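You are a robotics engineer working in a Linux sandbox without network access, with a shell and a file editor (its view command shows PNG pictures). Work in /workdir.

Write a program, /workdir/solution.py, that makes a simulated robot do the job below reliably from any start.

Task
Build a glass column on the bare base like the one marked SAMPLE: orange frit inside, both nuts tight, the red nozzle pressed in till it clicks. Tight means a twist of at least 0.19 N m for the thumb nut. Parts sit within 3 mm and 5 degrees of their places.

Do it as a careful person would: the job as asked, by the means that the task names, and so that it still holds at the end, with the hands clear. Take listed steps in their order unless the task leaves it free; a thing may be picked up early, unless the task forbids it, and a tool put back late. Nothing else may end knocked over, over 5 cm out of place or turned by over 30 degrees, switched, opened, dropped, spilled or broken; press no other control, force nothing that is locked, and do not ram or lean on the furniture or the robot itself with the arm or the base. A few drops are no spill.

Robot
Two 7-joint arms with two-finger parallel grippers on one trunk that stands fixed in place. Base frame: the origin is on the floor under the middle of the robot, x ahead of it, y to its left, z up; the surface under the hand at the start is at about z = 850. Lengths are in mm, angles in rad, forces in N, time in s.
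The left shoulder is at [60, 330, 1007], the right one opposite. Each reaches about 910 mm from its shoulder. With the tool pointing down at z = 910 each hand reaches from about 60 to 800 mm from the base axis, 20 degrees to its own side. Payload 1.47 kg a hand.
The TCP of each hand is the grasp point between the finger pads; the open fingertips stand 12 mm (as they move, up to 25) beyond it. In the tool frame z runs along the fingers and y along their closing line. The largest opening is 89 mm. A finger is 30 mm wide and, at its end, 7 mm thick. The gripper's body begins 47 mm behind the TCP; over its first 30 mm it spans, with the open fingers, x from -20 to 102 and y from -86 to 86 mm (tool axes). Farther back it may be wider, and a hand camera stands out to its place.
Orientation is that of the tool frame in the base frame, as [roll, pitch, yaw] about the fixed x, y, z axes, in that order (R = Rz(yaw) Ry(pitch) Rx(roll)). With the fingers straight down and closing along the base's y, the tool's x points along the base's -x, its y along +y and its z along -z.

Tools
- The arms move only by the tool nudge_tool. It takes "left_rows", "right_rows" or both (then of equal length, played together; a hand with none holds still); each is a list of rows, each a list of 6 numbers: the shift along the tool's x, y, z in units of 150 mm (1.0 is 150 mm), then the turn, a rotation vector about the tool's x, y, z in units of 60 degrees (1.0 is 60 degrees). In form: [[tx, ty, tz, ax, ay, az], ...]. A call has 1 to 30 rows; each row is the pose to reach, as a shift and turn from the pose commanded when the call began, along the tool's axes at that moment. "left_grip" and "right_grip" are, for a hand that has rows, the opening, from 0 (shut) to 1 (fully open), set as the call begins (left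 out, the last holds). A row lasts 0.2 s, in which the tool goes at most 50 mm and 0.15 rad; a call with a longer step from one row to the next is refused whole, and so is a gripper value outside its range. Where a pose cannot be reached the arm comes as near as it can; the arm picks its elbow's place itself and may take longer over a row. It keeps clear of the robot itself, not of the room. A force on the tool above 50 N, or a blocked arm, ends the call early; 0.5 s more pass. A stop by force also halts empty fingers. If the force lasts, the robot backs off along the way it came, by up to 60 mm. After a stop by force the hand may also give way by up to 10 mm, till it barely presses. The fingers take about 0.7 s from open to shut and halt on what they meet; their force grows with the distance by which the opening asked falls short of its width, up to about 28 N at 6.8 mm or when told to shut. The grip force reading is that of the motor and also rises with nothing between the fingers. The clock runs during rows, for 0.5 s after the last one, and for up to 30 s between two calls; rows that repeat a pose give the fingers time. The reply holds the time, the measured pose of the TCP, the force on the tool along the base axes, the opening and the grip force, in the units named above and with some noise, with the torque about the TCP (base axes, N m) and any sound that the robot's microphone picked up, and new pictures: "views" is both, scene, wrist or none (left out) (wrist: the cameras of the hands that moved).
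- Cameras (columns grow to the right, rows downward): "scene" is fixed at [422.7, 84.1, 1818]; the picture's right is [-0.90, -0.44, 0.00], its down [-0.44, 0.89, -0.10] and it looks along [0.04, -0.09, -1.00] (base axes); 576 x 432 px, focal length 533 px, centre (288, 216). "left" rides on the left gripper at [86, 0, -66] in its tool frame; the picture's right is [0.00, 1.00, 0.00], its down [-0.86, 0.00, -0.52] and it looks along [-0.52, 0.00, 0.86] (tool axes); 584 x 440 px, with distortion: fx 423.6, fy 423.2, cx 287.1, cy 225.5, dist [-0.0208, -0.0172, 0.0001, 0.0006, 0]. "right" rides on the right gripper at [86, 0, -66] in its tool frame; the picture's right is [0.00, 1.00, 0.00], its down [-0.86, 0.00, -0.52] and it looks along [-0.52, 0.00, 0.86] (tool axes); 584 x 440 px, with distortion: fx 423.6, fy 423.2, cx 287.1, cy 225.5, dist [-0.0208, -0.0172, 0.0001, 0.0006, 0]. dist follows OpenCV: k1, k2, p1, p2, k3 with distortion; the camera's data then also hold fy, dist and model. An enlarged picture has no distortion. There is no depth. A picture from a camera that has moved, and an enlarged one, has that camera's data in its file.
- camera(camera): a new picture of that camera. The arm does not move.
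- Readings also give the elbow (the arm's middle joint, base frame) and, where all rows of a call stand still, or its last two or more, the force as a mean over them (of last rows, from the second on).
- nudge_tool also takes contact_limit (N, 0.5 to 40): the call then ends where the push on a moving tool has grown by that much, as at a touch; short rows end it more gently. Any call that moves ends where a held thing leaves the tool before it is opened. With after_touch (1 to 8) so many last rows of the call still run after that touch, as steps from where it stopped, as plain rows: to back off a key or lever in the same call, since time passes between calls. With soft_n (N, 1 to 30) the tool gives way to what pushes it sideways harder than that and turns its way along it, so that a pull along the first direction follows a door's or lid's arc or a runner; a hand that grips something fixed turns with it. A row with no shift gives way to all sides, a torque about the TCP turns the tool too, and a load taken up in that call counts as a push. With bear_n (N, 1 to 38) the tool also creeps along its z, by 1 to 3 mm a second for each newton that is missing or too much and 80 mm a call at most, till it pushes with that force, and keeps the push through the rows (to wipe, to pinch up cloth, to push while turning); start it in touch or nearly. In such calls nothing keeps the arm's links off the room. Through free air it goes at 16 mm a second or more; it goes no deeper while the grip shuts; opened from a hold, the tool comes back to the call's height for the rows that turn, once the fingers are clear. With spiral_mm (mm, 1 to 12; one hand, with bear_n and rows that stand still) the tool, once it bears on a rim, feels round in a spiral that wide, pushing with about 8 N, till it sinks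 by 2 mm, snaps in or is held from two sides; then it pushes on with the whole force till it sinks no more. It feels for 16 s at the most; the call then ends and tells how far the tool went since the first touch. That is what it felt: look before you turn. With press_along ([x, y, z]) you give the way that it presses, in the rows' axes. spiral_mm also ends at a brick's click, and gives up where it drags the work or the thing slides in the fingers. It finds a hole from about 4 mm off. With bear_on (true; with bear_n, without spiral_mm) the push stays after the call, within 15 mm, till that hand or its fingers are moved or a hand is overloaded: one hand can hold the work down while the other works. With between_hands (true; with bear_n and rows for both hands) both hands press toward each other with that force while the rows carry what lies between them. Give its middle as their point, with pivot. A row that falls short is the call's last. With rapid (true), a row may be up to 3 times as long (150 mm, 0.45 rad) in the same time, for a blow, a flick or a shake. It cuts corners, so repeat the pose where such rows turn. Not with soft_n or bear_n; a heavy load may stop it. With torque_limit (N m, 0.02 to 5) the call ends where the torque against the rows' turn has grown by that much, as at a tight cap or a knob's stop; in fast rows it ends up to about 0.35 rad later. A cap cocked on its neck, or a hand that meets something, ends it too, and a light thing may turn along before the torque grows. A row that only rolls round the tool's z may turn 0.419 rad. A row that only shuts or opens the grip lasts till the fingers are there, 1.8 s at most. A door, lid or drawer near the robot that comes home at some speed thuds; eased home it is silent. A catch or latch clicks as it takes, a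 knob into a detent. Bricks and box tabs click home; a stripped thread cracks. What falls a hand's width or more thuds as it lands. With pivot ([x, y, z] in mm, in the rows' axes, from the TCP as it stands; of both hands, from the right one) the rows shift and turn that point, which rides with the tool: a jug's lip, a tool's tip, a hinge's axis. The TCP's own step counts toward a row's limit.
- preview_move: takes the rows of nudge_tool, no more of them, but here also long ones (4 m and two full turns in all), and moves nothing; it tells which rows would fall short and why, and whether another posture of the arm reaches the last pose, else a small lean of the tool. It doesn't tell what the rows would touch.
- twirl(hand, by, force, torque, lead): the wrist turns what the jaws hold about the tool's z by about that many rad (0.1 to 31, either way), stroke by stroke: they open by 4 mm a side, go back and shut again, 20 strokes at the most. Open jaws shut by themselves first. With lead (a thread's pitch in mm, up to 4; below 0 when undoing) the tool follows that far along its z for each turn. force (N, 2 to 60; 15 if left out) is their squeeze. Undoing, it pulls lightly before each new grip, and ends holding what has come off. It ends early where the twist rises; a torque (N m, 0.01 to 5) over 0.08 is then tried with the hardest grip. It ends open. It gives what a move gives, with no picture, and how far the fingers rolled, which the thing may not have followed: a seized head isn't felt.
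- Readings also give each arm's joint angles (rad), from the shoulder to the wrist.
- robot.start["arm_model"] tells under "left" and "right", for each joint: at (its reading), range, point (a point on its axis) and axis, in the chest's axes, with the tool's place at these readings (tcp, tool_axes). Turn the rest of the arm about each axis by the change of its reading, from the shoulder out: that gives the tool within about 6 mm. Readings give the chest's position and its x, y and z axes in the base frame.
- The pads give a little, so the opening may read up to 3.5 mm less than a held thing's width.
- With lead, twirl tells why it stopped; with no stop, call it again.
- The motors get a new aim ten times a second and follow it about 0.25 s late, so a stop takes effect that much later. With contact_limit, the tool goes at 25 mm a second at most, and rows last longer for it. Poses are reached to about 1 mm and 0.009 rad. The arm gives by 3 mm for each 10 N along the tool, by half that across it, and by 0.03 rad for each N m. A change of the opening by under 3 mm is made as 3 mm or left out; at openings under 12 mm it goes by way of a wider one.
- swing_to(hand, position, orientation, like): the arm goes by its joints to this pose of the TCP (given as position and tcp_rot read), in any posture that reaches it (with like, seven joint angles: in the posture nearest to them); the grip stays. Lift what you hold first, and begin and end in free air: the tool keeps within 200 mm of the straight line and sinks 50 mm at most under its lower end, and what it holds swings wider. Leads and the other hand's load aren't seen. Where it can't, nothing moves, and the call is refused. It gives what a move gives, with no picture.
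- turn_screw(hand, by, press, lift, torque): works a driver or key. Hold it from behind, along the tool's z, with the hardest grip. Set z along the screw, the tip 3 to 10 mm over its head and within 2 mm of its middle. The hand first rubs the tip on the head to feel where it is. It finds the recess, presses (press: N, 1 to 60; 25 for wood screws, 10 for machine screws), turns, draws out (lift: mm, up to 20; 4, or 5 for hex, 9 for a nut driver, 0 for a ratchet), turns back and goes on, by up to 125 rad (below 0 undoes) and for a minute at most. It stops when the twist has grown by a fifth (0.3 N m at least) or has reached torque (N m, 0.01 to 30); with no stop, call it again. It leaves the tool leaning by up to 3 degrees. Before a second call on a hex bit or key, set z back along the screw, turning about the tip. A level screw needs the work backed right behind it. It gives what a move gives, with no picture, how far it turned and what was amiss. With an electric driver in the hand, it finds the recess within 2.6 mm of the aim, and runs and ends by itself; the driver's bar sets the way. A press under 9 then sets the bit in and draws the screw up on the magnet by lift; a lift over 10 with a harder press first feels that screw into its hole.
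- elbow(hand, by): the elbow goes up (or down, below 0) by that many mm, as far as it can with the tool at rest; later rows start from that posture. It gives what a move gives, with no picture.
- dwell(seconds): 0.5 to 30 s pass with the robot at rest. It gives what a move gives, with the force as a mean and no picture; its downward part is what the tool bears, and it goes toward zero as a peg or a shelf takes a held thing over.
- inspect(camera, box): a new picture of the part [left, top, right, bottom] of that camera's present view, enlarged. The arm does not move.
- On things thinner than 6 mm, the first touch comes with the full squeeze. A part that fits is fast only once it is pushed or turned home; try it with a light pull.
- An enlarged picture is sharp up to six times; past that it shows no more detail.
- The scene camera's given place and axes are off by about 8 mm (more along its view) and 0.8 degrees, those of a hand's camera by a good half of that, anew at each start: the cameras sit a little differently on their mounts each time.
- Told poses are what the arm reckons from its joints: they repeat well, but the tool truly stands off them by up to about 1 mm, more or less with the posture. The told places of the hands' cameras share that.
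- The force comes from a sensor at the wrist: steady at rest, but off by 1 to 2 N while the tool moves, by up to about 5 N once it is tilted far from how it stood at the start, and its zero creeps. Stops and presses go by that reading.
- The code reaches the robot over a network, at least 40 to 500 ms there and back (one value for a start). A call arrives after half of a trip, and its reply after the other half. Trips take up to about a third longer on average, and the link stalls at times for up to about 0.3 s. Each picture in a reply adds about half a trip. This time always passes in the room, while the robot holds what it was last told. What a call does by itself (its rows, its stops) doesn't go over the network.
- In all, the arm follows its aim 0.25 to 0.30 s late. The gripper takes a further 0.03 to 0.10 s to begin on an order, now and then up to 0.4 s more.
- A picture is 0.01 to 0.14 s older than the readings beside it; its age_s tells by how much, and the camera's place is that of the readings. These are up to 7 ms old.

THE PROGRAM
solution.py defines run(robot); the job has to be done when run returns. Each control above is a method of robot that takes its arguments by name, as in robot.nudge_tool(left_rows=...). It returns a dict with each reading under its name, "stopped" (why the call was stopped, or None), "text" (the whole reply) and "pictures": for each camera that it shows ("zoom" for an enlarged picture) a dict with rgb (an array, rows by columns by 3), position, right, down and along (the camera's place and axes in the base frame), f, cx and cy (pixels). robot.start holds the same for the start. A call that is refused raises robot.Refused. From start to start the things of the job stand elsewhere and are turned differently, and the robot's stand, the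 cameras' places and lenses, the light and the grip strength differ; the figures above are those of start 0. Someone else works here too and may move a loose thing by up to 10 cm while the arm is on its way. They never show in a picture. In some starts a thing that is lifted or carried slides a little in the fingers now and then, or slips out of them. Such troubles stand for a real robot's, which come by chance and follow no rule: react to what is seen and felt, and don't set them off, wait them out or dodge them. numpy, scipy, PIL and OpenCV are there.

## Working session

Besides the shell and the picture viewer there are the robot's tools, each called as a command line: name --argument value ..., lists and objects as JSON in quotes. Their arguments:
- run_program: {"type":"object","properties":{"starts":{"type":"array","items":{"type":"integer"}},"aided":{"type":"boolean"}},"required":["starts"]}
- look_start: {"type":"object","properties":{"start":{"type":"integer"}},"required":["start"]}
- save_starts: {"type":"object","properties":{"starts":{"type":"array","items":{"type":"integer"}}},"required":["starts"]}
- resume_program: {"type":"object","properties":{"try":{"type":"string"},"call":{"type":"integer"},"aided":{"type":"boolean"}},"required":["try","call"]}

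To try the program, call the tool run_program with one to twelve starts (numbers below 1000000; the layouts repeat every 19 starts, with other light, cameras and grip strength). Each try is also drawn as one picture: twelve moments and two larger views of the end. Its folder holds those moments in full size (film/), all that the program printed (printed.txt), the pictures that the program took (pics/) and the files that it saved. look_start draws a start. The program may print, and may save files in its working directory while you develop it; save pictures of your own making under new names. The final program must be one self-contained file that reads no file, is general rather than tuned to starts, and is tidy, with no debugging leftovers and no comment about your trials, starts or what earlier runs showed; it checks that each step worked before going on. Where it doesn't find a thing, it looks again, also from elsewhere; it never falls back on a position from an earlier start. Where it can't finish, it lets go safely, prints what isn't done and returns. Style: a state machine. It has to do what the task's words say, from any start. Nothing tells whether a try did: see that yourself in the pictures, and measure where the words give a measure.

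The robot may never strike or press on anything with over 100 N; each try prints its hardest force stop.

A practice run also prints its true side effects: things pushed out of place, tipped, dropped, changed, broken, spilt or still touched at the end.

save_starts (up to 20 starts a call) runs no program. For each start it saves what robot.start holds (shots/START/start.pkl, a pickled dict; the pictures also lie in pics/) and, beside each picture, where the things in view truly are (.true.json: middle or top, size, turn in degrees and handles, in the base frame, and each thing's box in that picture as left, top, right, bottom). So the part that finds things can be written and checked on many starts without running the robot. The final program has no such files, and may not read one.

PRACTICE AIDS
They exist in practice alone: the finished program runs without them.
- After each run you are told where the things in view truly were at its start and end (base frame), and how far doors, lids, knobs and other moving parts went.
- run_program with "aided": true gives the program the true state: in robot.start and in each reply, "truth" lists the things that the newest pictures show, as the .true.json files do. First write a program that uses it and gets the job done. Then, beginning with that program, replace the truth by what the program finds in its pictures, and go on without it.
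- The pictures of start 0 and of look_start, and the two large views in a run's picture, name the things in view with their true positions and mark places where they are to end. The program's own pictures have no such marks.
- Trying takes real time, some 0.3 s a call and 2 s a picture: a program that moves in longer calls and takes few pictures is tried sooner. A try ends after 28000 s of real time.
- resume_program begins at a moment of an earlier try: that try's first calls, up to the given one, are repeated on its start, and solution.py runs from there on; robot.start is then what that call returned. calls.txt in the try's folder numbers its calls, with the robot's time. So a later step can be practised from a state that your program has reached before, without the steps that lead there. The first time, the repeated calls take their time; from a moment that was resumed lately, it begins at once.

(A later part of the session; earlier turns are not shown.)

```bash
cd /workdir && cat src/60*.py
```

```text
# ---------------------------------------------------------------------------
# The arms.
# ---------------------------------------------------------------------------

FULL_OPENING = 88.9
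HOVER = 35.0                            # the hand takes its last look at a part from this far off
GIVE = np.array([0.15, 0.15, 0.3])      # mm for each newton, along the tool's axes


class Setback(Exception):
    """A step did not go as it should."""


def hanging(position, azimuth):
    """The tool pointing down, with its camera on that side."""
    return pose(position, turn(azimuth * Z) @ turn(np.pi * X))


def backed_off(tool, distance=HOVER):
    """The pose after the open fingers have slid off a part by the steepest way."""
    return shifted(tool, distance * unit(Z - tool[2, 1] * tool[:3, 1]))


def looking(target, distance, azimuth, elevation, roll=0.0):
    """The tool pose from which its camera looks at the target."""
    along = heading(azimuth) * np.cos(elevation) - Z * np.sin(elevation)
    right = turn(roll * along) @ heading(azimuth + np.pi / 2)
    camera = pose(target - distance * along, np.c_[right, np.cross(along, right), along])
    return camera @ inverse(MOUNT)


class Reach:
    """The tool poses that an arm can take, judged by where they put its wrist."""

    UPPER_ARM, FOREARM, ELBOW_KINK, WRIST_BACK, WRIST_ASIDE = 298, 351, 10 * DEG, 247, 76

    def __init__(self, shoulder):
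        self.shoulder = shoulder
        self.inward = heading(-85 * DEG * np.sign(shoulder[1]))     # the upper arm can't swing there

    def span(self, position, way):
        return position - self.WRIST_BACK * way - self.shoulder

    def outward(self, position, way):
        span = self.span(position, way)
        return unit(span - dot(span, way)[..., None] * way)

    def wrist(self, tool):
        position, way = tool[..., :3, 3], tool[..., :3, 2]
        return position - self.WRIST_BACK * way - self.WRIST_ASIDE * self.outward(position, way)

    def slack(self, tool):
        """How far the wrist is inside its range."""
        wrist = self.wrist(tool) - self.shoulder
        stretch = length(wrist)
        cosine = (stretch ** 2 + self.UPPER_ARM ** 2 - self.FOREARM ** 2) / (2 * stretch * self.UPPER_ARM)
        across = stretch * np.sin(np.arccos(np.clip(cosine, -1, 1)) + self.ELBOW_KINK)
        return np.min([self.UPPER_ARM + self.FOREARM - 9 - stretch, 3 * (stretch - 250),
                       across - 6 - wrist @ self.inward], axis=0)

    def roll(self, tool):
        outward = self.outward(tool[..., :3, 3], tool[..., :3, 2])
        return np.arctan2(-dot(outward, tool[..., :3, 1]), dot(outward, tool[..., :3, 0]))

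    def strain(self, tool):
        """How awkward a pose is, or each of several; infinite if it is out of reach."""
        position, way = tool[..., :3, 3], tool[..., :3, 2]
        slack, roll, lean = self.slack(tool), abs(self.roll(tool)), angle(way, -Z)
        bend = angle(way, self.span(position, way))
        possible = ((slack >= 0) & (roll + 0.55 * lean < 2.75) & (lean < 100 * DEG)
                    & (bend > 45 * DEG) & (bend < 160 * DEG))
        return np.where(possible, np.maximum(80 - slack, 0) / 60 + (roll / 2) ** 4 + 1.5 * lean, np.inf)

    def eased(self, tool):
        """The pose, leaning away from the shoulder as far as it must to be in reach."""
        for _ in range(45):
            if self.slack(tool) >= 0 or length(self.wrist(tool) - self.shoulder) < self.UPPER_ARM:
                break
            axis = unit(np.cross(tool[:3, 2], tool[:3, 3] - self.shoulder))
            tool = nudged(tool, np.r_[0, 0, 0, DEG * axis])
        return tool

    def line(self, start, end, step):
        """Poses along a straight way, rolling round the side that the wrist allows."""
        rolls, lean = (self.roll(start), self.roll(end)), swing(start[:3, 2], end[:3, 2])
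        shift = end[:3, 3] - start[:3, 3]
        for count in range(int(length(shift) / step) + 1, 200):
            poses = [start]
            for share in np.arange(1, count + 1) / count:
                position, way = start[:3, 3] + share * shift, turn(share * lean) @ start[:3, 2]
                x = turn(np.interp(share, (0, 1), rolls) * way) @ self.outward(position, way)
                poses.append(pose(position, np.c_[x, np.cross(way, x), way]))
            if all(length(step_between(a, b)[3:]) < 0.14 for a, b in zip(poses, poses[1:])):
                return poses[1:]
        raise Setback("the wrist cannot follow that way")


class Link:
    """The robot, with its latest readings and the sounds that it has heard."""

    def __init__(self, robot):
        self.robot, self.reply, self.heard = robot, robot.start, ""

    def call(self, control, **arguments):
        try:
            self.reply = getattr(self.robot, control)(**arguments)
        except self.robot.Refused as refusal:
            raise Setback(f"the robot refused a call: {refusal}") from refusal
        self.heard += str(self.reply.get("heard", ""))


class Arm:
    def __init__(self, link, side, bench):
        self.link, self.side, self.bench = link, side, bench
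        shoulder = link.reply["arm_model"][side]["point"][0]
        self.reach = Reach(np.add(link.reply["chest position"], shoulder))
        self.sign = np.sign(shoulder[1])
        self.camera = Camera()
        self.offset = np.zeros(3)   # from the told TCP to where the camera's told place puts it
        self.load = None

    def read(self, name):
        return np.array(self.link.reply[f"{self.side}_{name}"], float)

    @property
    def pose(self):
        rotation = Rotation.from_euler("xyz", self.read("tcp_rot")).as_matrix()
        return pose(self.read("position") + self.offset, rotation)

    @property
    def opening(self):
        return float(self.read("grip_width"))

    @property
    def force(self):
        return self.read("ft_force")

    def bulk(self, tool, opening, load=None):
        """Points on the outside of the hand, its load and the wrist."""
        points = [apply(tool, hand(round(opening)).skin), self.reach.wrist(tool) + WRIST.corners]
        if load:
            points.append(apply(tool @ load.pose, load.kind.solid.skin))
        return np.vstack(points)

    def raised(self, tool, opening, load):
        """The pose straight above at which the hand and its load are clear of everything."""
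        return shifted(tool, self.bench.skyline.lift(self.bulk(tool, opening, load)) * Z)

    def nudge(self, steps, **options):
        """Play poses given in the present tool frame. Tells whether a limit asked for ended it."""
        rows = [np.r_[step[:3, 3] / 150, turn_vector(step[:3, :3]) / (60 * DEG)].tolist()
                for step in steps]
        self.link.call("nudge_tool", **{f"{self.side}_rows": rows}, **options)
        return bool(self.link.reply["stopped"])

    def follow(self, corners, step, **options):
        """Go from pose to pose in straight lines. Tells whether the hand was stopped."""
        poses = [self.pose]
        for corner in corners:
            poses += self.reach.line(poses[-1], corner, step)
        stopped = any(self.nudge(inverse(self.pose) @ poses[first:first + 30], **options)
                      for first in range(1, len(poses), 30))
        miss = step_between(self.pose, poses[-1])
        if not stopped and (length(miss[:3]) > 10 or length(miss[3:]) > 0.1):
            raise Setback(f"the {self.side} hand fell short of a pose")
        return stopped

    def move(self, *corners, step=40, **options):
        if self.follow(corners, step, **options):
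            raise Setback(f"the {self.side} hand was {self.link.reply['stopped']}")

    def creep(self, target):
        """Move slowly where room is tight; nothing should be touched."""
        self.move(target, step=10, contact_limit=5)

    def feel(self, target, force=3.0):
        """Move toward a pose in short steps. Tells whether something was touched."""
        step = max(length(target[:3, 3] - self.pose[:3, 3]) / 29, 1.5)
        return self.follow([target], step, contact_limit=force)

    def shift(self, by):
        self.nudge([pose(by @ self.pose[:3, :3])] * 2)

    def settle(self, target):
        """Aim again till the hand stands well over the pose. Small steps tend to overshoot."""
        for _ in range(4):
            miss = step_between(self.pose, target)
            if length(miss[:2]) < 0.4 and abs(miss[2]) < 1.5 and length(miss[3:]) < 0.01:
                break
            self.creep(nudged(self.pose, miss * (0.6 if length(miss[:3]) < 2 else 1)))

    def free_way(self, tool, opening):
        """Points that the hand passes on its way to and from a pose."""
        return np.vstack([self.bulk(shifted(tool, 1.5 * Z), opening), self.bulk(backed_off(tool), opening)])

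    def rise(self):
        """Go straight up into free air."""
        above = self.raised(self.pose, self.opening, self.load)
        if above[2, 3] > self.pose[2, 3] + 3:
            self.move(self.reach.eased(above), step=12)

    def travel(self, target):
        """Go over everything on the bench to a pose, or to free air above it."""
        poses = [self.pose] + self.reach.line(self.pose, target, 35)
        lifts = [self.raised(tool, self.opening, self.load)[2, 3] - tool[2, 3] for tool in poses]
        corners = [shifted(tool, lift * Z)
                   for tool, lift in zip(poses, ndimage.maximum_filter1d(lifts, 3))]
        corners.append(shifted(target, lifts[-1] * Z))
        self.move(*map(self.reach.eased, corners), step=24 if self.load else 48)

    def park(self):
        place = hanging(self.reach.shoulder + [140, 150 * self.sign, 145], -80 * DEG * self.sign)
        if length(flat(place[:3, 3] - self.pose[:3, 3])) > 20:
            self.travel(place)

    def grip(self, opening):
        self.nudge([np.eye(4)], **{f"{self.side}_grip": float(np.clip(opening / FULL_OPENING, 0, 1))})

    def bear(self, force, **options):
        """Push straight down."""
        self.nudge([np.eye(4)] * 4, bear_n=force, press_along=(-self.pose[2, :3]).tolist(), **options)

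    def relax(self, idle_force):
        """Give way to what pushes on the hand, so that it doesn't jump when the fingers open."""
        axes = self.pose[:3, :3]
        push = (self.force - idle_force) @ axes
        if length(push) > 2:
            self.shift(axes @ (GIVE * push))

    def look(self):
        self.nudge([np.eye(4)], views="wrist")
        view = View(self.link.reply["pictures"][self.side], self.camera)
        tool = view.told @ inverse(MOUNT)
        self.offset = tool[:3, 3] - self.read("position")
        view.covers = fingers(round(self.opening)).hulls(tool)
        if self.load:
            view.covers += self.load.kind.solid.hulls(tool @ self.load.pose)
        return view
```

```bash
cd /workdir && cat src/70*.py
```

```text
# ---------------------------------------------------------------------------
# Choosing a hand, a grip and a place to take a part to.
# ---------------------------------------------------------------------------

@dataclasses.dataclass
class Transfer:
    arm: Arm
    load: Load
    source: np.ndarray      # the part's pose where it is taken
    goal: np.ndarray        # the part's pose where it is to rest
    direct: bool            # onto the column, rather than to a better place on the bench


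@functools.lru_cache(maxsize=None)
def grips(kind):
    """Ways to hold the kind, each with its cost, the cheapest first."""
    tip, ways = tip_reach(kind.width), []

    def add(cost, position, rotation, width=kind.width):
        ways.append((cost, Load(kind, pose(position, rotation), width=width)))

    for degrees in range(-175, 181, 5):
        pitch = degrees * DEG
        rotation = turn(-pitch * Y) @ turn(np.pi * X)
        up = rotation[:, 2]
        cost = 3 * abs(pitch) + 2 * (pitch != 0) + (pitch < 0)
        if degrees in (0, 20, -20, 35, -35, 50, -50, 60, 75, 90):
            low_corner = np.array([-15 * np.sign(pitch), 0, tip])
            pinch = np.array([-10 * np.sign(pitch), 0, tip - 5])
            for rank, level in enumerate(kind.tip_levels):
                add(cost + rank, pinch + ((low_corner - pinch) @ up - level) * up, rotation)
        for aside, depth in lattice((0, -10, 10), (5, 2)):
            add(cost + 13 - depth, (aside, 0, tip - depth) - (kind.tip_levels[0] + 5) * up, rotation)
    if not kind.round:      # a block that lies on its side is taken by its thickness
        slab = kind.solid.pieces[0]
        for roll, pitch, end in lattice((-90, 90), (0, -25, 25, -45, 45), (-29, 29)):
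            rotation = turn(pitch * DEG * Y) @ turn(roll * DEG * X)
            pinched = slab.middle + (end, -3 * np.sign(roll), 0)
            add(20 + abs(pitch) / 10, tip * Z - rotation @ pinched, rotation, 2 * slab.half[2])
    return sorted(ways, key=lambda way: way[0])


def variants(kind, place):
    """The poses that leave a thing of that kind looking the same."""
    if not kind.round:
        return [place, place @ turning(np.pi * Z)]
    place = place @ turning(azimuth_of(place[2, :3]) * Z) if abs(place[2, 2]) < 0.99 else place
    return [place @ turning(flip * Y) @ turning(spin * DEG * Z)
            for flip in (0, np.pi)[:1 + kind.reversible] for spin in range(0, 360, 15)]


class Planner:
    """Weighs transfers of one part against the bench as it is now."""

    def __init__(self, bench, arms, part, fitting):
        self.bench, self.arms, self.part, self.fitting = bench, arms, part, fitting
        self.kind = part.kind
        self.relief = bench.relief(without=[part])
        self.surroundings = bench.relief(without=[part, bench.base])

    def roomy_opening(self, arm, load, tool):
        """The widest opening round the part that leaves the fingers room."""
        def gap(extra):
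            return self.relief.gaps(arm.bulk(tool, load.width + extra))[0]

        enough = min(gap(0) - 0.3, 1)
        return load.width + next((extra for extra in (14, 10, 7) if gap(extra + 4) > enough), 4)

    def pick_cost(self, arm, load, tool):
        return (arm.reach.strain(backed_off(tool)) / 10
                + self.relief.crowding(arm.free_way(tool, load.width + 5)))

    def set_down_cost(self, arm, load, tool):
        return self.pick_cost(arm, load, shifted(tool, 4 * Z) if arm.load else tool)

    def insert_cost(self, arm, load, tool):
        low = shifted(tool, (self.fitting.slide if arm.load else self.fitting.release) * Z)
        shut, opened = (arm.bulk(low, load.width + extra) for extra in (0, 10))
        if load.width != self.kind.width or self.relief.gaps(shut)[0] < 0:
            return np.inf
        return (arm.reach.strain(arm.raised(tool, load.width, load))
                + 2 * (self.relief.gaps(opened)[0] < 0) + self.surroundings.crowding(opened))

    def cheapest(self, arm, load, places, cost):
        """The least cost of holding the part so at one of the places, and that place."""
        tools = np.array(places) @ inverse(load.pose)
        strains = arm.reach.strain(tools) + 3 * abs(tools[:, 2, 1])
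        lowest = tools[:, 2, 3] + (tools[:, 2, :3] @ hand(round(load.width)).corners.T).min(1)
        strains[lowest < self.bench.level - (6 if arm.load else 1.5)] = np.inf
        least, best = np.inf, None
        for index in np.argsort(strains):
            total = strains[index] + (cost(arm, load, tools[index]) if strains[index] < least else 0)
            if total < least:
                least, best = total, places[index]
        return least, best

    def best(self, sources, goals, direct):
        """The cheapest transfer from one of the sources, or else from the hand, to one of the goals."""
        holds = ([(cost, load, arm) for cost, load in grips(self.kind) for arm in self.arms]
                 if sources else [(0, arm.load, arm) for arm in self.arms if arm.load])
        least, best = np.inf, None
        for cost, load, arm in holds:
            if cost >= least:
                break
            picking, source = self.cheapest(arm, load, sources, self.pick_cost) if sources else (0, None)
            if cost + picking < least:
                putting, goal = self.cheapest(arm, load, goals,
                                              self.insert_cost if direct else self.set_down_cost)
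                if cost + picking + putting < least:
                    least, best = cost + picking + putting, Transfer(arm, load, source, goal, direct)
        return best

    def free_spots(self):
        """The roomiest places on the bench that both hands reach."""
        level = self.bench.level
        room = cv2.distanceTransform(np.uint8(self.relief.heights[..., 1] < level + 1), cv2.DIST_L2, 5)
        spots = lattice(self.bench.near_edge + np.arange(60, 300, 15), np.arange(-240, 241, 15), [level])
        farthest = np.max([length(flat(spots - arm.reach.shoulder)) for arm in self.arms], axis=0)
        room = room[tuple(Relief.GRID.cells(spots).astype(int).T)]
        worth = (np.minimum(room, 70) - 0.5 * np.maximum(farthest - 620, 0)
                 - 1000 * (room < self.kind.solid.radius + 3))
        return spots[np.argsort(-worth)[:3]]

    def resting_places(self, tilt):
        """Poses on the free spots, tilted by that rotation vector or by its opposite."""
        height = -apply(turning(tilt), self.kind.solid.corners)[:, 2].min()
        return [pose(spot + height * Z, turn(yaw * DEG * Z) @ turn(side * tilt))
                for spot in self.free_spots for yaw in range(0, 360, 30) for side in (-1, 1)]

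    def to_column(self, sources):
        return self.best(sources, variants(self.kind, self.bench.seat(self.fitting)), True)

    def to_bench(self, sources):
        """Stand the part up, or lean it so that it falls that way; else lay it half way there."""
        tilts = [] if self.kind is NOZZLE else [0 * X] if self.kind.round else [0 * X, 50 * DEG * X]
        transfers = (self.best(sources, self.resting_places(tilt), False)
                     for tilt in tilts + [90 * DEG * Y])
        return next(filter(None, transfers), None)

    def choose(self):
        held = any(arm.load for arm in self.arms)
        sources = [] if held else variants(self.kind, self.part.pose)
        return self.to_column(sources) or self.to_bench(sources)
```

```bash
cd /workdir && cat src/80*.py
```

```text
# ---------------------------------------------------------------------------
# The job.
# ---------------------------------------------------------------------------

# Where each hand looks in a survey: so far behind the bench's edge and out to its own side,
# toward that azimuth and down at that elevation.
SURVEY = ((170, 80, 0, 58), (160, 260, 55, 60), (140, 400, 75, 66), (150, 260, 115, 68),
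          (280, 240, 180, 86), (280, 30, 205, 88), (130, 110, 240, 74), (170, 120, 290, 58))
MOST_ATTEMPTS = 12      # at any one step
FIRM_PUSH = 27.0        # N; more than any push fit needs


class State(enum.Enum):
    """Each state is carried out by the method of ColumnBuilder that bears its name."""
    SURVEY = enum.auto()
    PLAN = enum.auto()
    SEARCH = enum.auto()
    PICK = enum.auto()
    SET_DOWN = enum.auto()
    INSERT = enum.auto()
    CHECK = enum.auto()
    SCREW = enum.auto()
    TIGHTEN = enum.auto()
    PRESS = enum.auto()
    RECOVER = enum.auto()
    FINISH = enum.auto()
    DONE = enum.auto()


class ColumnBuilder:
    def __init__(self, robot):
        self.link, self.bench = Link(robot), Bench()
        self.arms = [Arm(self.link, side, self.bench) for side in ("left", "right")]
        self.arm = self.arms[0]     # the one at work; the other is parked
        self.part = self.planner = self.transfer = None
        self.on_column = False      # the part has been let go there, but is not yet known to be home
        self.calibrated = self.nuts_tight = self.clicked = False
        self.attempts = 0

    def run(self):
        state = State.SURVEY
        while state is not State.DONE:
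            state = self.step(state)

    def step(self, state):
        try:
            return getattr(self, state.name.lower())()
        except Setback as setback:
            print(f"{state.name}: {setback}")
            self.attempts += 1
            return State.RECOVER if self.attempts < MOST_ATTEMPTS else State.FINISH

    # ----- What the states share -----

    @property
    def fitting(self):
        return FITTINGS[len(self.bench.fitted)]

    @property
    def holding(self):
        return any(arm.load for arm in self.arms)

    def use(self, arm):
        for other in self.arms:
            if other is not arm:
                other.park()
        self.arm = arm
        return arm

    def look_over_bench(self, arm):
        """Pictures of the arm's half of the bench, from other places at each new attempt."""
        self.use(arm)
        views = []
        for ahead, aside, azimuth, elevation in SURVEY:
            target = np.array([self.bench.near_edge + ahead, arm.sign * aside, self.bench.level])
            target += min(self.attempts, 2) * 20 * heading(2.4 * self.attempts)
            arm.travel(looking(target, 410 if elevation > 80 else 430,
                               arm.sign * azimuth * DEG, elevation * DEG))
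            views.append(arm.look())
        return views

    def easiest(self, choices):
        """Of several lists of tool poses, the arm and the list that strain the least."""
        def cost(choice):
            arm, tools = choice
            rolling = abs(arm.reach.roll(tools[0]) - arm.reach.roll(arm.pose))
            return sum(map(arm.reach.strain, tools)) + 0.5 * rolling + 6 * (arm is not self.arm)

        arm, tools = min(itertools.product(self.arms, choices), key=cost)
        if cost((arm, tools)) == np.inf:
            raise Setback("the column is out of reach")
        return self.use(arm), tools

    def look_at_column(self, level):
        """Two pictures of that level of the column, from the side where no rod is in the way."""
        target = apply(self.bench.base.pose, level * Z)
        across = azimuth_of(self.bench.base.pose[:3, 1])
        distance = (self.bench.skyline.ceiling + 85 - target[2]) / np.sin(56 * DEG)
        arm, tools = self.easiest(
            [[looking(target, max(distance, 190), across + (side + skew + aside) * DEG, 56 * DEG, roll)
              for aside in (-20, 20)]
             for side, skew, roll in lattice((0, 180), (0, -25, 25), np.arange(4) * np.pi / 2)])
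        views = []
        for tool in tools:
            arm.travel(tool)
            if arm.opening < 70:
                arm.grip(FULL_OPENING)
            views.append(arm.look())
        self.sight_base(views)
        return views

    def sight_base(self, views):
        self.bench.sight_base(views)
        if not self.bench.base.score:
            raise Setback("the base is not where it was")

    def sight_part(self, views):
        """Refine the pose of the part that is to be picked up."""
        part = self.part
        guess, _ = scan_edges(part.kind.solid, part.pose, views, lattice(*[np.arange(-4, 4.1)] * 2, [0]))
        part.pose = refit(part.kind, guess, views).pose
        part.score = edge_support(part.kind.solid, part.pose, views[-1:])
        if not convincing(part):
            part.score = 0.0
            raise Setback(f"the {part.kind.name} is not where it was")

    def sight_load(self, view):
        """Measure how the part sits in the fingers."""
        arm, kind = self.arm, self.arm.load.kind
        arm.load = fit_in_hand(arm.load, view)
        squeezed = kind is RING or arm.opening > arm.load.width - kind.squeeze + 1.5
        if not squeezed or (kind is RING and not convincing(arm.load)):
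            arm.load = None
            raise Setback(f"the {kind.name} is not in the fingers")

    def let_go(self):
        arm = self.arm
        self.part.pose = arm.pose @ arm.load.pose
        arm.grip(self.planner.roomy_opening(arm, arm.load, arm.pose))
        arm.load = None
        arm.creep(arm.reach.eased(backed_off(arm.pose)))
        arm.rise()

    def over_seat(self, height):
        """The tool pose that holds the part so high over its seat."""
        part = shifted(self.bench.seat(self.fitting), height * Z) @ self.transfer.goal
        return part @ inverse(self.arm.load.pose)

    def height_over_seat(self):
        return self.arm.pose[2, 3] - self.over_seat(0)[2, 3]

    def press_till_click(self, idle_force, lowest):
        """Push down in small steps and give way sideways, so that the nozzle goes in straight."""
        arm = self.arm
        for _ in range(25):
            push = arm.force - idle_force
            if self.heard_click() or push[2] > FIRM_PUSH or arm.pose[2, 3] < lowest:
                break
            arm.shift(GIVE[0] * flat(push) - 0.9 * Z)
        self.clicked |= self.heard_click()

    def heard_click(self):
        return "snap" in self.link.heard or "click" in self.link.heard

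    def reach_round_nut(self, middle, tip_level):
        """Set open fingers round a nut on the column, rolled back to leave room for turning."""
        position = apply(self.bench.base.pose, middle) + (tip_level + tip_reach(NUT.width)) * Z
        arm, _ = self.easiest([[hanging(position, azimuth * DEG)] for azimuth in range(-90, 91, 45)])
        tool = hanging(position, azimuth_of(position - arm.reach.shoulder) + 1.3)
        arm.travel(tool)
        arm.grip(NUT.width + 11)
        arm.creep(tool)
        arm.settle(tool)
        return arm

    # ----- The states -----

    def survey(self):
        for arm in self.arms:
            arm.park()
            arm.grip(FULL_OPENING)
        picture = self.link.robot.camera(camera="scene")["pictures"]["scene"]
        self.bench.near_edge = sighted_edge(picture, self.bench.level)
        views_by_hand = [self.look_over_bench(arm) for arm in self.arms]
        calibrate(self.bench, views_by_hand, [arm.opening for arm in self.arms])
        self.calibrated = True
        self.bench.take_stock(sum(views_by_hand, []))
        self.bench.map_clutter(sum(views_by_hand, []))
        return State.PLAN

    def search(self):
        """Look the whole bench over again, since something has been moved or has fallen."""
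        views = [view for arm in self.arms for view in self.look_over_bench(arm)]
        self.bench.take_stock(views, [self.part] if self.holding or self.on_column else [])
        self.bench.map_clutter(views)
        if self.missing():
            raise Setback(f"the {self.missing().name} is nowhere to be seen")
        return State.PLAN

    def missing(self):
        """The kind of thing that the next step needs and whose place is not known."""
        kind = self.fitting.kind
        at_hand = (self.holding or self.on_column
                   or any(part.kind is kind and part.score for part in self.bench.loose))
        return BASE if not self.bench.base.score else None if at_hand else kind

    def plan(self):
        bench = self.bench
        if len(bench.fitted) == len(FITTINGS) or self.attempts >= MOST_ATTEMPTS:
            return State.FINISH
        if self.missing():
            return State.SEARCH
        if self.fitting.kind is NOZZLE and not self.nuts_tight:
            return State.TIGHTEN
        if self.on_column:
            return State.CHECK
        if not self.holding:
            self.part = max((part for part in bench.loose if part.kind is self.fitting.kind),
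                            key=lambda part: (part.score > 0, part.tilt))
        self.planner = Planner(bench, self.arms, self.part, self.fitting)
        bench.skyline = self.planner.relief
        self.transfer = self.planner.choose()
        if not self.transfer:
            self.part.score = 0.0
            raise Setback(f"there is no safe way to move the {self.part.kind.name}")
        if not self.holding:
            return State.PICK
        if self.transfer.direct:
            self.transfer.goal = inverse(bench.seat(self.fitting)) @ self.transfer.goal
            return State.INSERT
        return State.SET_DOWN

    def pick(self):
        arm, load, part = self.use(self.transfer.arm), self.transfer.load, self.part
        part.pose = self.transfer.source

        def over_part(distance):
            return backed_off(part.pose @ inverse(load.pose), distance)

        arm.travel(over_part(HOVER))
        arm.grip(self.planner.roomy_opening(arm, load, over_part(0)))
        views = [arm.look()]
        self.sight_part(views)
        arm.creep(over_part(HOVER))
        self.sight_part(views + [arm.look()])
        fingertips = apply(over_part(0), fingers(round(load.width)).corners)[:, 2].min()
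        arm.settle(over_part(min(np.vstack(part.hulls())[:, 2].max() - fingertips + 4, HOVER)))
        arm.feel(over_part(0))
        if arm.pose[2, 3] > over_part(2.5)[2, 3]:
            raise Setback(f"the fingers met something beside the {part.kind.name}")
        arm.grip(load.width - part.kind.squeeze)
        off = apply(inverse(arm.pose), part.middle) - load.middle
        arm.load = dataclasses.replace(load, pose=shifted(load.pose, off * (X + Z)))
        part.score = 0.0
        arm.creep(shifted(arm.pose, HOVER * Z))
        self.sight_load(arm.look())
        return State.PLAN

    def set_down(self):
        """Put the part on a free spot, from which it can be taken in a better way."""
        arm = self.use(self.transfer.arm)
        arm.travel(self.transfer.goal @ inverse(arm.load.pose))
        self.sight_load(arm.look())
        tool = self.transfer.goal @ inverse(arm.load.pose)
        arm.creep(shifted(tool, 8 * Z))
        arm.feel(shifted(tool, -3 * Z))
        self.let_go()
        self.part.score = 1.0
        self.attempts += 1
        self.sight_part([arm.look()])
        return State.PLAN

    def insert(self):
        arm, fitting = self.use(self.transfer.arm), self.fitting
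        views = []
        for side in (-1, 1):
            tool = self.over_seat(fitting.entry + 15)
            arm.travel(shifted(tool, 45 * side * tool[:3, 1]))
            views.append(arm.look())
        self.sight_load(views[-1])
        self.sight_base(views)
        arm.travel(self.over_seat(fitting.entry + 10))
        arm.creep(self.over_seat(fitting.entry + 10))
        views.insert(0, arm.look())
        self.sight_load(views[0])
        self.sight_base(views)
        arm.settle(self.over_seat(fitting.entry + 4))
        idle_force, self.link.heard = arm.force, ""
        arm.feel(self.over_seat(fitting.entry - 5))
        if self.height_over_seat() > fitting.entry - 2.5:
            arm.bear(6, spiral_mm=3)
        deepest = fitting.release if fitting.release else -2.5
        if self.height_over_seat() > deepest + 1:
            arm.feel(shifted(arm.pose, (deepest - self.height_over_seat()) * Z), force=4)
        if fitting.kind is NOZZLE:
            self.press_till_click(idle_force, self.over_seat(-2.5)[2, 3])
        elif self.height_over_seat() > fitting.slide + 1:
            arm.bear(6, spiral_mm=2)
        if self.height_over_seat() > fitting.slide + 1:
            raise Setback(f"the {fitting.kind.name} does not go onto its seat")
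        arm.relax(idle_force)
        self.on_column = True
        self.let_go()
        return State.CHECK

    def check(self):
        """See whether the part sits in its place."""
        bench, fitting, part = self.bench, self.fitting, self.part
        views = self.look_at_column(fitting.seat[2])
        seen = fit_on_column(fitting, bench.base.pose, views)
        part.pose = seen.pose
        middle = apply(inverse(bench.base.pose), seen.middle)
        in_line = convincing(seen) and length(flat(middle - fitting.seat)) < 3
        if part.kind is NUT:
            if in_line and NUT_HOME + 2.6 < middle[2] < fitting.seat[2] + 3:
                return State.SCREW
            home = middle[2] < fitting.seat[2]
        else:
            home = abs(middle[2] - fitting.seat[2]) < 2.5 and seen.tilt < 5 * DEG
            if in_line and part.kind is NOZZLE and not (home and self.clicked):
                return State.PRESS
        self.on_column = False
        if not (in_line and home):
            part.score = seen.score * convincing(seen)
            raise Setback(f"the {part.kind.name} does not sit in its place")
        bench.fitted.append(fitting)
        bench.loose.remove(part)
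        self.attempts = 0
        return State.PLAN

    def screw(self):
        """Run a nut down, but not quite: one nut alone would tip the block under it."""
        height = apply(inverse(self.bench.base.pose), self.part.middle)[2]
        height = min(height, self.fitting.seat[2])
        self.attempts += 1
        for _ in range(2):
            to_go = 2 * np.pi * (height - NUT_HOME - 0.6) / THREAD_PITCH
            if to_go > 1:
                arm = self.reach_round_nut(flat(self.fitting.seat) + height * Z, -3)
                self.link.call("twirl", hand=arm.side, by=float(min(to_go, 17)), lead=THREAD_PITCH)
                height -= THREAD_PITCH * self.link.reply["fingers rolled"] / (2 * np.pi)
            if self.link.reply["stopped"]:
                break
        self.arm.rise()
        return State.PLAN

    def tighten(self):
        """Turn the nuts in turns until both resist. Pressing down keeps the base from spinning."""
        resisted = 0
        for stroke in range(24):
            if stroke % 6 == 5:
                self.look_at_column(NUT_HOME)
            arm = self.reach_round_nut((-1) ** stroke * ROD_X * X + NUT_HOME * Z, -1)
            idle_force, idle_twist = arm.force, arm.read("wrist_torque")[2]
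            arm.grip(0)
            arm.bear(8)
            twist = arm.read("wrist_torque")[2] - idle_twist
            stopped = arm.nudge([turning(0.07 * row * Z) for row in range(1, 31)], bear_n=8,
                                torque_limit=float(max(TIGHT_TWIST - twist, 0.12)))
            resisted = resisted + 1 if stopped and "torque" in self.link.reply["stopped"] else 0
            arm.relax(idle_force)
            arm.grip(NUT.width + 11)
            arm.rise()
            if resisted == 4:
                break
        else:
            raise Setback("the thumb nuts do not get tight")
        self.look_at_column(NUT_HOME)
        self.nuts_tight, self.attempts = True, 0
        return State.PLAN

    def press(self):
        """Push the nozzle home with the tips of the shut fingers."""
        top = self.part.middle + (NOZZLE.solid.corners[:, 2].max() + tip_reach(0)) * Z
        arm, [tool] = self.easiest([[hanging(top, azimuth * DEG)] for azimuth in range(-90, 91, 45)])
        self.attempts += 1
        arm.travel(shifted(tool, 15 * Z))
        arm.grip(0)
        arm.settle(shifted(tool, 5 * Z))
        idle_force, self.link.heard = arm.force, ""
        arm.feel(shifted(tool, -10 * Z))
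        self.press_till_click(idle_force, tool[2, 3] - 12)
        self.clicked |= (arm.force - idle_force)[2] > FIRM_PUSH
        arm.move(shifted(arm.pose, 30 * Z), step=10)
        return State.PLAN

    def recover(self):
        """Get into free air and see whether the part is still held."""
        self.arm.rise()
        if self.arm.load:
            self.sight_load(self.arm.look())
        return State.PLAN if self.calibrated else State.SURVEY

    def finish(self):
        """Put down what is still held, take the hands away and tell what is not done."""
        with contextlib.suppress(Setback):
            self.transfer = self.holding and self.planner.to_bench([])
            if self.transfer:
                self.set_down()
        for arm in self.arms:
            with contextlib.suppress(Setback):
                arm.park()
        undone = [f"{fitting.kind.name} not fitted" for fitting in FITTINGS[len(self.bench.fitted):]]
        undone += [] if self.nuts_tight else ["nuts not tight"]
        print(f"Not done: {', '.join(undone)}." if undone else "The column is built.")
        return State.DONE


def run(robot):
    ColumnBuilder(robot).run()
```

```bash
cd /workdir && cat src/30*.py src/35*.py
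```

```text
# ---------------------------------------------------------------------------
# Pictures, and fitting shapes to them.
# ---------------------------------------------------------------------------

# Ranges of lightness, redness and blueness, see View.shades.
COLOURS = {
    "bench": ((-0.22, 0.16), (-0.022, 0.3), (-0.2, 0.045)),
    "glass": ((-0.3, 0.03), (-0.09, -0.016), (-0.05, 0.075)),
    "grey": ((-0.2, 0.16), (-0.1, -0.01), (0.075, 0.22)),
    "white": ((0.13, 2), (-0.1, 0.03), (0.03, 0.22)),
    "slate": ((-1.2, -0.25), (-0.24, -0.075), (0.1, 0.34)),
    "black": ((-4, -0.56), (-0.09, 0.09), (-0.12, 0.22)),
    "blue": ((-2, 0.1), (-2, -0.15), (0.36, 2)),
    "red": ((-3, -0.3), (0.45, 3), (-0.25, 0.3)),
    "orange": ((-2, 0.2), (0.3, 0.95), (-3, -0.38)),
}


def blur(image, sigma):
    return cv2.GaussianBlur(np.asarray(image, np.float32), (0, 0), sigma)


def dilate(image, radius):
    disc = cv2.getStructuringElement(cv2.MORPH_ELLIPSE, (2 * radius + 1,) * 2)
    return cv2.dilate(image, disc)


def sample(image, pixels):
    return cv2.remap(image, pixels.astype(np.float32), None, cv2.INTER_LINEAR)


def fill_hull(image, pixels, value):
    outline = cv2.convexHull(np.int32(np.round(16 * np.clip(pixels, -2e4, 2e4))))
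    cv2.fillConvexPoly(image, outline, float(value), shift=4)


class Camera:
    """What is learned about a camera: how it is off its told place, and its colour cast."""

    def __init__(self):
        self.correction = np.eye(4)
        self.bench_tint = np.zeros(3)


class View:
    """One picture, undistorted, with the place that it was taken from."""

    def __init__(self, picture, camera, covers=()):
        self.camera = camera
        self.covers = covers        # hulls of what is in the way: the fingers and their load
        self.lens = np.array([[picture["f"], 0, picture["cx"] - 0.5],
                              [0, picture.get("fy", picture["f"]), picture["cy"] - 0.5],
                              [0, 0, 1]])
        self.rgb = np.ascontiguousarray(picture["rgb"], np.uint8)
        if picture.get("dist") is not None:
            self.rgb = cv2.undistort(self.rgb, self.lens, np.array(picture["dist"], float))
        axes = np.c_[picture["right"], picture["down"], picture["along"]]
        self.told = pose(picture["position"], turn(turn_vector(axes)))
        self.size = np.array(self.rgb.shape[1::-1])

    @property
    def pose(self):
        return self.told @ self.camera.correction

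    def project(self, points):
        seen = apply(inverse(self.pose), points) @ self.lens.T
        return seen[..., :2] / np.maximum(seen[..., 2:], 1.0)

    def pixel_mm(self, point):
        return max(apply(inverse(self.pose), point)[2], 1.0) / self.lens[0, 0]

    def planes(self, pixels, normals):
        """For lines in the picture, the normals of their planes through the camera."""
        return unit(np.c_[normals, -(normals * pixels).sum(1)] @ self.lens)

    def silhouette(self, hulls, margin):
        image = np.zeros(self.rgb.shape[:2], np.uint8)
        for corners in hulls:
            if apply(inverse(self.pose), corners)[:, 2].min() > 5:
                fill_hull(image, self.project(corners), 1)
        return dilate(image, margin) > 0

    def clear(self):
        """The pixels that show the room rather than the hand."""
        return np.pad(~self.silhouette(self.covers, 7)[3:-3, 3:-3], 3)

    def uncovered(self):
        """The same view, for looking at what is in the hand."""
        view = copy.copy(self)
        view.clear = np.pad(np.ones_like(self.clear)[3:-3, 3:-3], 3)
        return view

    def shows(self, pixels):
        columns, rows = np.moveaxis(np.clip(pixels, 0, self.size - 1).astype(int), -1, 0)
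        return self.clear[rows, columns]

    def slopes(self):
        """The colour gradients along columns and rows, in units of the picture's grain."""
        smooth = blur(self.rgb, 0.7)
        across, down = cv2.Scharr(smooth, -1, 1, 0), cv2.Scharr(smooth, -1, 0, 1)
        grain = np.float32(max(np.median(length(across[::3, ::3])), 8.0))
        return across / grain, down / grain

    def contrast(self, pixels, across):
        """For rows of pixels, the slope across their edges, and how clearly it is an edge's."""
        dx, dy = (sample(slope, pixels) for slope in self.slopes)
        cos, sin = across.T[..., None, None].astype(np.float32)
        strength = length(dx * cos + dy * sin)
        return strength, np.maximum(strength - 2 * length(dy * cos - dx * sin) - 0.5, 0)

    def shades(self):
        """Lightness, redness and blueness against the bench nearby, as logarithms."""
        colour = np.log(blur(self.rgb, 0.8) + 8) - self.camera.bench_tint.astype(np.float32)
        light = colour.mean(-1, keepdims=True)
        bench = length(colour - light)[..., None] < 0.035
        level = np.percentile(light[bench] if bench.mean() > 0.03 else light, 70)
        bench = (bench & (abs(light - level) < 0.35)).astype(np.float32)
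        coarse = cv2.resize(np.dstack([bench * (colour - level), bench]), None, fx=0.125, fy=0.125,
                            interpolation=cv2.INTER_AREA)
        coarse = blur(coarse, 3.5) + 0.05 * blur(coarse, 12)
        colour -= level + cv2.resize(coarse[..., :3] / (coarse[..., 3:] + 1e-3), tuple(self.size))
        red, green, blue = np.moveaxis(colour, -1, 0)
        return np.dstack([green, red - green, blue - green])

    def mask(self, colour):
        low, high = np.array(COLOURS[colour], float).T
        return (cv2.inRange(self.shades, low, high) > 0) & self.clear


@dataclasses.dataclass
class Match:
    """Points of a shape, each paired with the plane of sight in which it was seen."""
    view: View
    points: np.ndarray
    planes: np.ndarray
    weights: np.ndarray

    def terms(self, place, slack):
        """Misses in mm, their weights, and their derivatives by the thing's and camera's pose."""
        camera = self.view.pose
        world = apply(place, self.points)
        local = apply(inverse(camera), world)
        planes = self.planes @ camera[:3, :3].T
        miss = (self.planes * local).sum(1)
        pixel = self.view.pixel_mm(place[:3, 3])
        weights = self.weights / (1 + (miss / max(slack, 0.5 * pixel)) ** 2) ** 2
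        return (miss, weights / (0.03 + 0.1 * pixel) ** 2,
                np.c_[planes, np.cross(world - place[:3, 3], planes)],
                -np.c_[self.planes, np.cross(local, self.planes)])


def visible_edges(solid, place, view):
    return solid.edges(apply(inverse(place), view.pose[:3, 3]))


def project_edges(view, points, directions, place):
    """The pixels of edge points, and the directions across their edges in the picture."""
    pixels = view.project(apply(place, points))
    along = unit(view.project(apply(place, points + 0.1 * directions)) - pixels)
    return pixels, along[:, ::-1] * [1, -1]


def match_edges(view, points, directions, place, span):
    """Pair edge points with the nearest clear edge in the picture, up to span mm across."""
    pixels, across = project_edges(view, points, directions, place)
    span = min(max(span / view.pixel_mm(place[:3, 3]), 1.2), 100)
    offsets = np.arange(-int(span) - 2, int(span) + 3)
    strength, clarity = view.contrast(pixels[:, None] + offsets[:, None] * across[:, None], across)
    before, here, after = strength[:, :-2], strength[:, 1:-1], strength[:, 2:]
    found = offsets[1:-1] + 0.5 * (after - before) / np.maximum(2 * here - before - after, 1e-6)
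    clarity = clarity[:, 1:-1] * (here >= np.maximum(before, after))
    nearness = np.exp(-np.minimum((found / span) ** 2, 50))
    best = np.arange(len(points)), np.argmax(nearness * clarity / (clarity + 8), axis=1)
    weights = (nearness * clarity / (clarity + 1))[best] * view.shows(pixels)
    seen = pixels + np.clip(found[best], -2 * span, 2 * span)[:, None] * across
    return Match(view, points, view.planes(seen, across), weights / len(points))


def leeway(across, height, tilt, spin):
    """How firmly a fit is held to its first guess: the inverse variances of a pose."""
    return np.diag(1 / np.array([across, across, height, tilt, tilt, spin]) ** 2)


def improve(place, matches, slack, guess, firmness):
    """One robust least-squares step toward the matches."""
    normal, pull = firmness.copy(), firmness @ step_between(guess, place)
    for match in matches:
        miss, weights, slope, _ = match.terms(place, slack)
        normal += slope.T * weights @ slope
        pull += slope.T @ (weights * miss)
    return nudged(place, -np.linalg.solve(normal, pull))


def edge_support(solid, place, views):
    """The share of the shape's edges that the pictures show."""
    found = shown = 0.0
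    for view in views:
        points, directions = visible_edges(solid, place, view)
        found += match_edges(view, points, directions, place, 0.6).weights.sum()
        shown += view.shows(view.project(apply(place, points))).mean()
    return found / max(shown, 0.3)


def fit_edges(solid, guess, views, firmness, span=2.5):
    """The pose near the guess that lays the shape's edges on the pictures', and its support."""
    place = guess
    for stage in np.geomspace(span, 0.5, 3):
        edges = [visible_edges(solid, place, view) for view in views]
        for _ in range(3):
            matches = [match_edges(view, *edge, place, stage) for view, edge in zip(views, edges)]
            for _ in range(2):
                place = improve(place, matches, 0.7 * stage, guess, firmness)
    return place, edge_support(solid, place, views)


def scan_edges(solid, guess, views, shifts):
    """The guess after that shift at which most of its edges meet some, and a rough score."""
    scores = np.zeros(len(shifts))
    for view in views:
        points, directions = visible_edges(solid, guess, view)
        across = project_edges(view, points, directions, guess)[1]
        pixels = view.project(apply(guess, points)[:, None] + shifts)
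        clarity = view.contrast(pixels, across)[1] * view.shows(pixels)
        scores += (clarity / (clarity + 2)).mean(0) / len(views)
    return shifted(guess, shifts[scores.argmax()]), scores.max()


# ---------------------------------------------------------------------------
# Finding things in pictures taken from several sides.
# ---------------------------------------------------------------------------

class Grid:
    """Square cells over all that the hands can reach; x runs down the rows, y along them."""

    LOW, SIZE = np.array([100.0, -650.0]), np.array([900, 1300])

    def __init__(self, step):
        self.step = step
        self.shape = tuple(int(n) for n in self.SIZE / step)
        self.first = self.LOW + step / 2

    def cells(self, points):
        return (points[..., :2] - self.first) / self.step

    def point(self, cell, level):
        return np.r_[self.first + self.step * np.asarray(cell), level]

    def gather(self, views, images, levels):
        """For each level and cell, the sum over the views of what the images show there."""
        total = np.zeros((len(levels), *self.shape), np.float32)
        rows, columns = np.ogrid[:self.shape[0], :self.shape[1]]
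        for view, image in zip(views, images):
            image = np.float32(image & view.clear)
            for layer, level in zip(total, levels):
                warp = view.lens @ inverse(view.pose)[:3] @ [
                    [0, self.step, self.first[0]], [self.step, 0, self.first[1]],
                    [0, 0, level], [0, 0, 1]]
                ahead = warp[2, 0] * columns > -warp[2, 1] * rows - warp[2, 2]
                layer += ahead * cv2.warpPerspective(image, warp, self.shape[::-1],
                                                     flags=cv2.INTER_LINEAR | cv2.WARP_INVERSE_MAP)
        return total


def views_of(kind, middle, views, most=6):
    """The nearest views that show the whole of a thing at that place."""
    radius = 15 if kind is TUBE else 0.8 * kind.solid.radius
    outline = middle + radius * np.array([0 * X, X, -X, Y, -Y])
    shares = [view.shows(view.project(outline)).mean() for view in views]
    least = 1 if shares.count(1) >= 3 else 0.5
    return sorted([view for view, share in zip(views, shares) if share >= least],
                  key=lambda view: view.pixel_mm(middle))[:most]


def colour_spots(kind, views, bench_level):
    """Places where the views agree on a patch of the kind's colour and size, the best first."""
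    grid, glass = Grid(2.5), kind is TUBE
    levels = bench_level + (np.arange(6, 84, 9) if glass else np.arange(3, 48, 4))
    masks = [view.mask(kind.colour) for view in views]
    voters = [mask | view.mask("bench") if glass else view.clear
              for view, mask in zip(views, masks)]
    votes = grid.gather(views, masks, levels) / (grid.gather(views, voters, levels) + 1)
    size = (5 if glass else 0.35 * kind.solid.radius) / grid.step
    plan = votes.mean(0) if glass else (votes ** 2).max(0)
    contrast = blur(plan, size) - blur(plan, 2.5 * size)
    peaks = np.argwhere((contrast == ndimage.maximum_filter(contrast, int(3 * size) + 2))
                        & (contrast > 0.05))
    spots, reach = [], int(2.5 * size)
    for i, j in sorted(peaks, key=lambda peak: -contrast[tuple(peak)]):
        column = votes[:, max(i - reach, 0):i + reach + 1, max(j - reach, 0):j + reach + 1]
        level = np.average(levels, weights=(column ** 3).sum((1, 2)) ** 3 + 1e-9)
        spots.append(grid.point((i, j), level))
    return spots


def colour_patch(kind, middle, view):
    """The pixels of the kind's colour round a place, and which of them are not cut off."""
    radius = (kind.solid.radius + 8) / view.pixel_mm(middle)
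    centre = view.project(middle)
    corner = np.maximum(centre - radius, 0).astype(int)
    window = tuple(slice(low, low + int(2 * radius) + 2) for low in corner[::-1])
    mask = ndimage.binary_opening(view.mask(kind.colour)[window])
    labels = ndimage.label(mask)[0][mask]
    pixels = np.argwhere(mask)[:, ::-1] + corner
    apart = length(pixels - centre)
    near = np.bincount(labels[apart < 0.6 * radius], minlength=labels.max(initial=0) + 1)
    keep = (near[labels] > max(0.2 * near.max(), 15)) & (apart < radius)
    whole = (apart < radius - 1.5) & ndimage.binary_erosion(view.clear[window], iterations=2)[mask]
    return pixels[keep], whole[keep]


def outline_planes(kind, middle, view):
    """Planes of sight that graze the kind's colour patch, with their weights."""
    ways = np.array([heading(a)[:2] for a in np.arange(20) * np.pi / 10])
    pixels, whole = colour_patch(kind, middle, view)
    if not len(pixels):
        return np.zeros((len(ways), 3)), np.zeros(len(ways))
    outmost = np.argmax(pixels @ ways.T, axis=0)
    return (view.planes(pixels[outmost] + 0.3 * ways, ways) @ view.pose[:3, :3].T,
            1.0 * whole[outmost])


def attitudes(kind):
    """Rotations that sample the ways in which the kind may lie."""
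    if kind.round:
        return [turn(yaw * DEG * Z) @ turn(tilt * DEG * Y)
                for tilt in range(0, 91 if kind.reversible else 181, 45)
                for yaw in range(0, 360 if tilt % 180 else 1, 45)]
    leans = [roll * DEG * X for roll in range(0, 360, 45)] + [side * 90 * DEG * Y for side in (-1, 1)]
    return [turn(yaw * DEG * Z) @ turn(lean) for lean in leans for yaw in range(0, 180, 45)]


def squaring(place):
    """The least turn that sets one of the pose's axes plumb."""
    axis = place[:3, np.argmax(abs(place[2, :3]))]
    return swing(axis * np.sign(axis[2]), Z)


def outline_fits(kind, middle, views):
    """Poses at which the kind's outline matches its colour patches, with their mean miss in mm."""
    planes, weights = zip(*[outline_planes(kind, middle, view) for view in views])
    offsets = np.concatenate([p @ view.pose[:3, 3] for p, view in zip(planes, views)])
    planes, weights = np.vstack(planes), np.concatenate(weights)
    fits = []
    for rotation in attitudes(kind) if weights.mean() > 0.3 else ():
        place = pose(middle, rotation)
        firmness = leeway(10, 10, 0.002 if length(squaring(place)) < DEG else 0.15, 0.3)
        for slack in np.geomspace(10, 1.5, 9):
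            corners = apply(place, kind.solid.corners)
            touching = corners[np.argmax(corners @ planes.T, axis=0)]
            miss = (touching * planes).sum(1) - offsets
            trust = weights / (1 + (miss / slack) ** 2) ** 2 / len(views)
            slope = np.c_[planes, np.cross(touching - place[:3, 3], planes)]
            place = nudged(place, -np.linalg.solve(slope.T * trust @ slope + firmness,
                                                   slope.T @ (trust * miss)))
        fits.append((place, np.average(np.minimum(abs(miss), 4), weights=weights)))
    distinct = []
    for place, miss in sorted(fits, key=lambda fit: fit[1]):
        if miss < 3.3 and not any(alike(kind, place, other) for other, _ in distinct):
            distinct.append((place, miss))
    return distinct


def alike(kind, a, b):
    """Whether two poses put the kind in about the same attitude."""
    along = a[:3, 2] @ b[:3, 2]
    return ((abs(along) if kind.reversible else along) > np.cos(8 * DEG)
            and (kind.round or abs(a[:3, 0] @ b[:3, 0]) > np.cos(8 * DEG)))


def refit(kind, guess, views, span=2.5):
    """The thing near a guessed pose; one that stands nearly square is taken to stand square."""
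    place, score = fit_edges(kind.solid, guess, views, leeway(5, 1.5, 0.1, 0.1), span)
    if length(squaring(place)) < (8 if kind.round else 4) * DEG:
        square = nudged(place, np.r_[0, 0, 0, squaring(place)])
        place, score = fit_edges(kind.solid, square, views, leeway(5, 1.5, 1e-4, 0.1), 1.0)
    return Thing(kind, place, score)


def recognise(kind, middle, views, hover):
    """The thing that best explains the views of a place.

    hover(kind, pose) tells how far a thing would be from resting on anything.
    """
    views = views_of(kind, middle, views)
    best = Thing(kind, pose(middle))
    if len(views) < 2:
        return best
    fits = outline_fits(kind, middle, views)
    if kind.round:
        fits.append((pose(middle), 0.0 if kind is TUBE else 1.0))
    shifts = lattice(*[np.arange(-6, 6.1, 1.5)] * 2, [0])
    guesses = []
    for place, miss in fits:
        if abs(hover(kind, place)) > 2:
            place = shifted(place, -hover(kind, place) * Z)
        place, score = scan_edges(kind.solid, place, views, shifts)
        guesses.append((score - 0.04 * miss, miss, place))
    for _, miss, guess in sorted(guesses, key=lambda guess: -guess[0])[:4]:
        thing = refit(kind, guess, views)
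        thing.score -= (0.04 * miss + 0.01 * thing.tilt + 0.05 * length(squaring(thing.pose))
                        + 0.04 * max(abs(hover(kind, thing.pose)) - 2.5, 0))
        best = max(best, thing, key=lambda thing: thing.score)
    return best


def find_slabs(kind, views, bench_level):
    """Plates of that kind lying on the bench, told by their rims: the rest may be covered."""
    grid, half = Grid(2.5), kind.solid.pieces[0].half
    top = [bench_level + 1.5 * half[2]]
    votes = (grid.gather(views, [view.mask(kind.colour) for view in views], top)[0]
             / (grid.gather(views, [view.clear for view in views], top)[0] + 0.5))
    offsets = grid.step * lattice(*[np.arange(-55, 56)] * 2, [0])
    rotations, scores = [turn(yaw * DEG * Z) for yaw in range(0, 180, 3)], []
    for rotation in rotations:
        depth = (half - abs(offsets @ rotation))[:, :2].min(1).reshape(111, 111)
        rim, beyond = abs(depth - 5) < 5, abs(depth + 6) < 5
        scores.append(cv2.filter2D(votes, -1, rim / rim.sum() - beyond / beyond.sum()))
    best, turned = np.max(scores, axis=0), np.argmax(scores, axis=0)
    slabs = []
    for cell in np.argwhere((best == ndimage.maximum_filter(best, 45)) & (best > 0.25)):
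        guess = pose(grid.point(cell, bench_level + half[2]), rotations[turned[tuple(cell)]])
        slabs.append(refit(kind, guess, views_of(kind, guess[:3, 3], views), 4))
    return slabs
```

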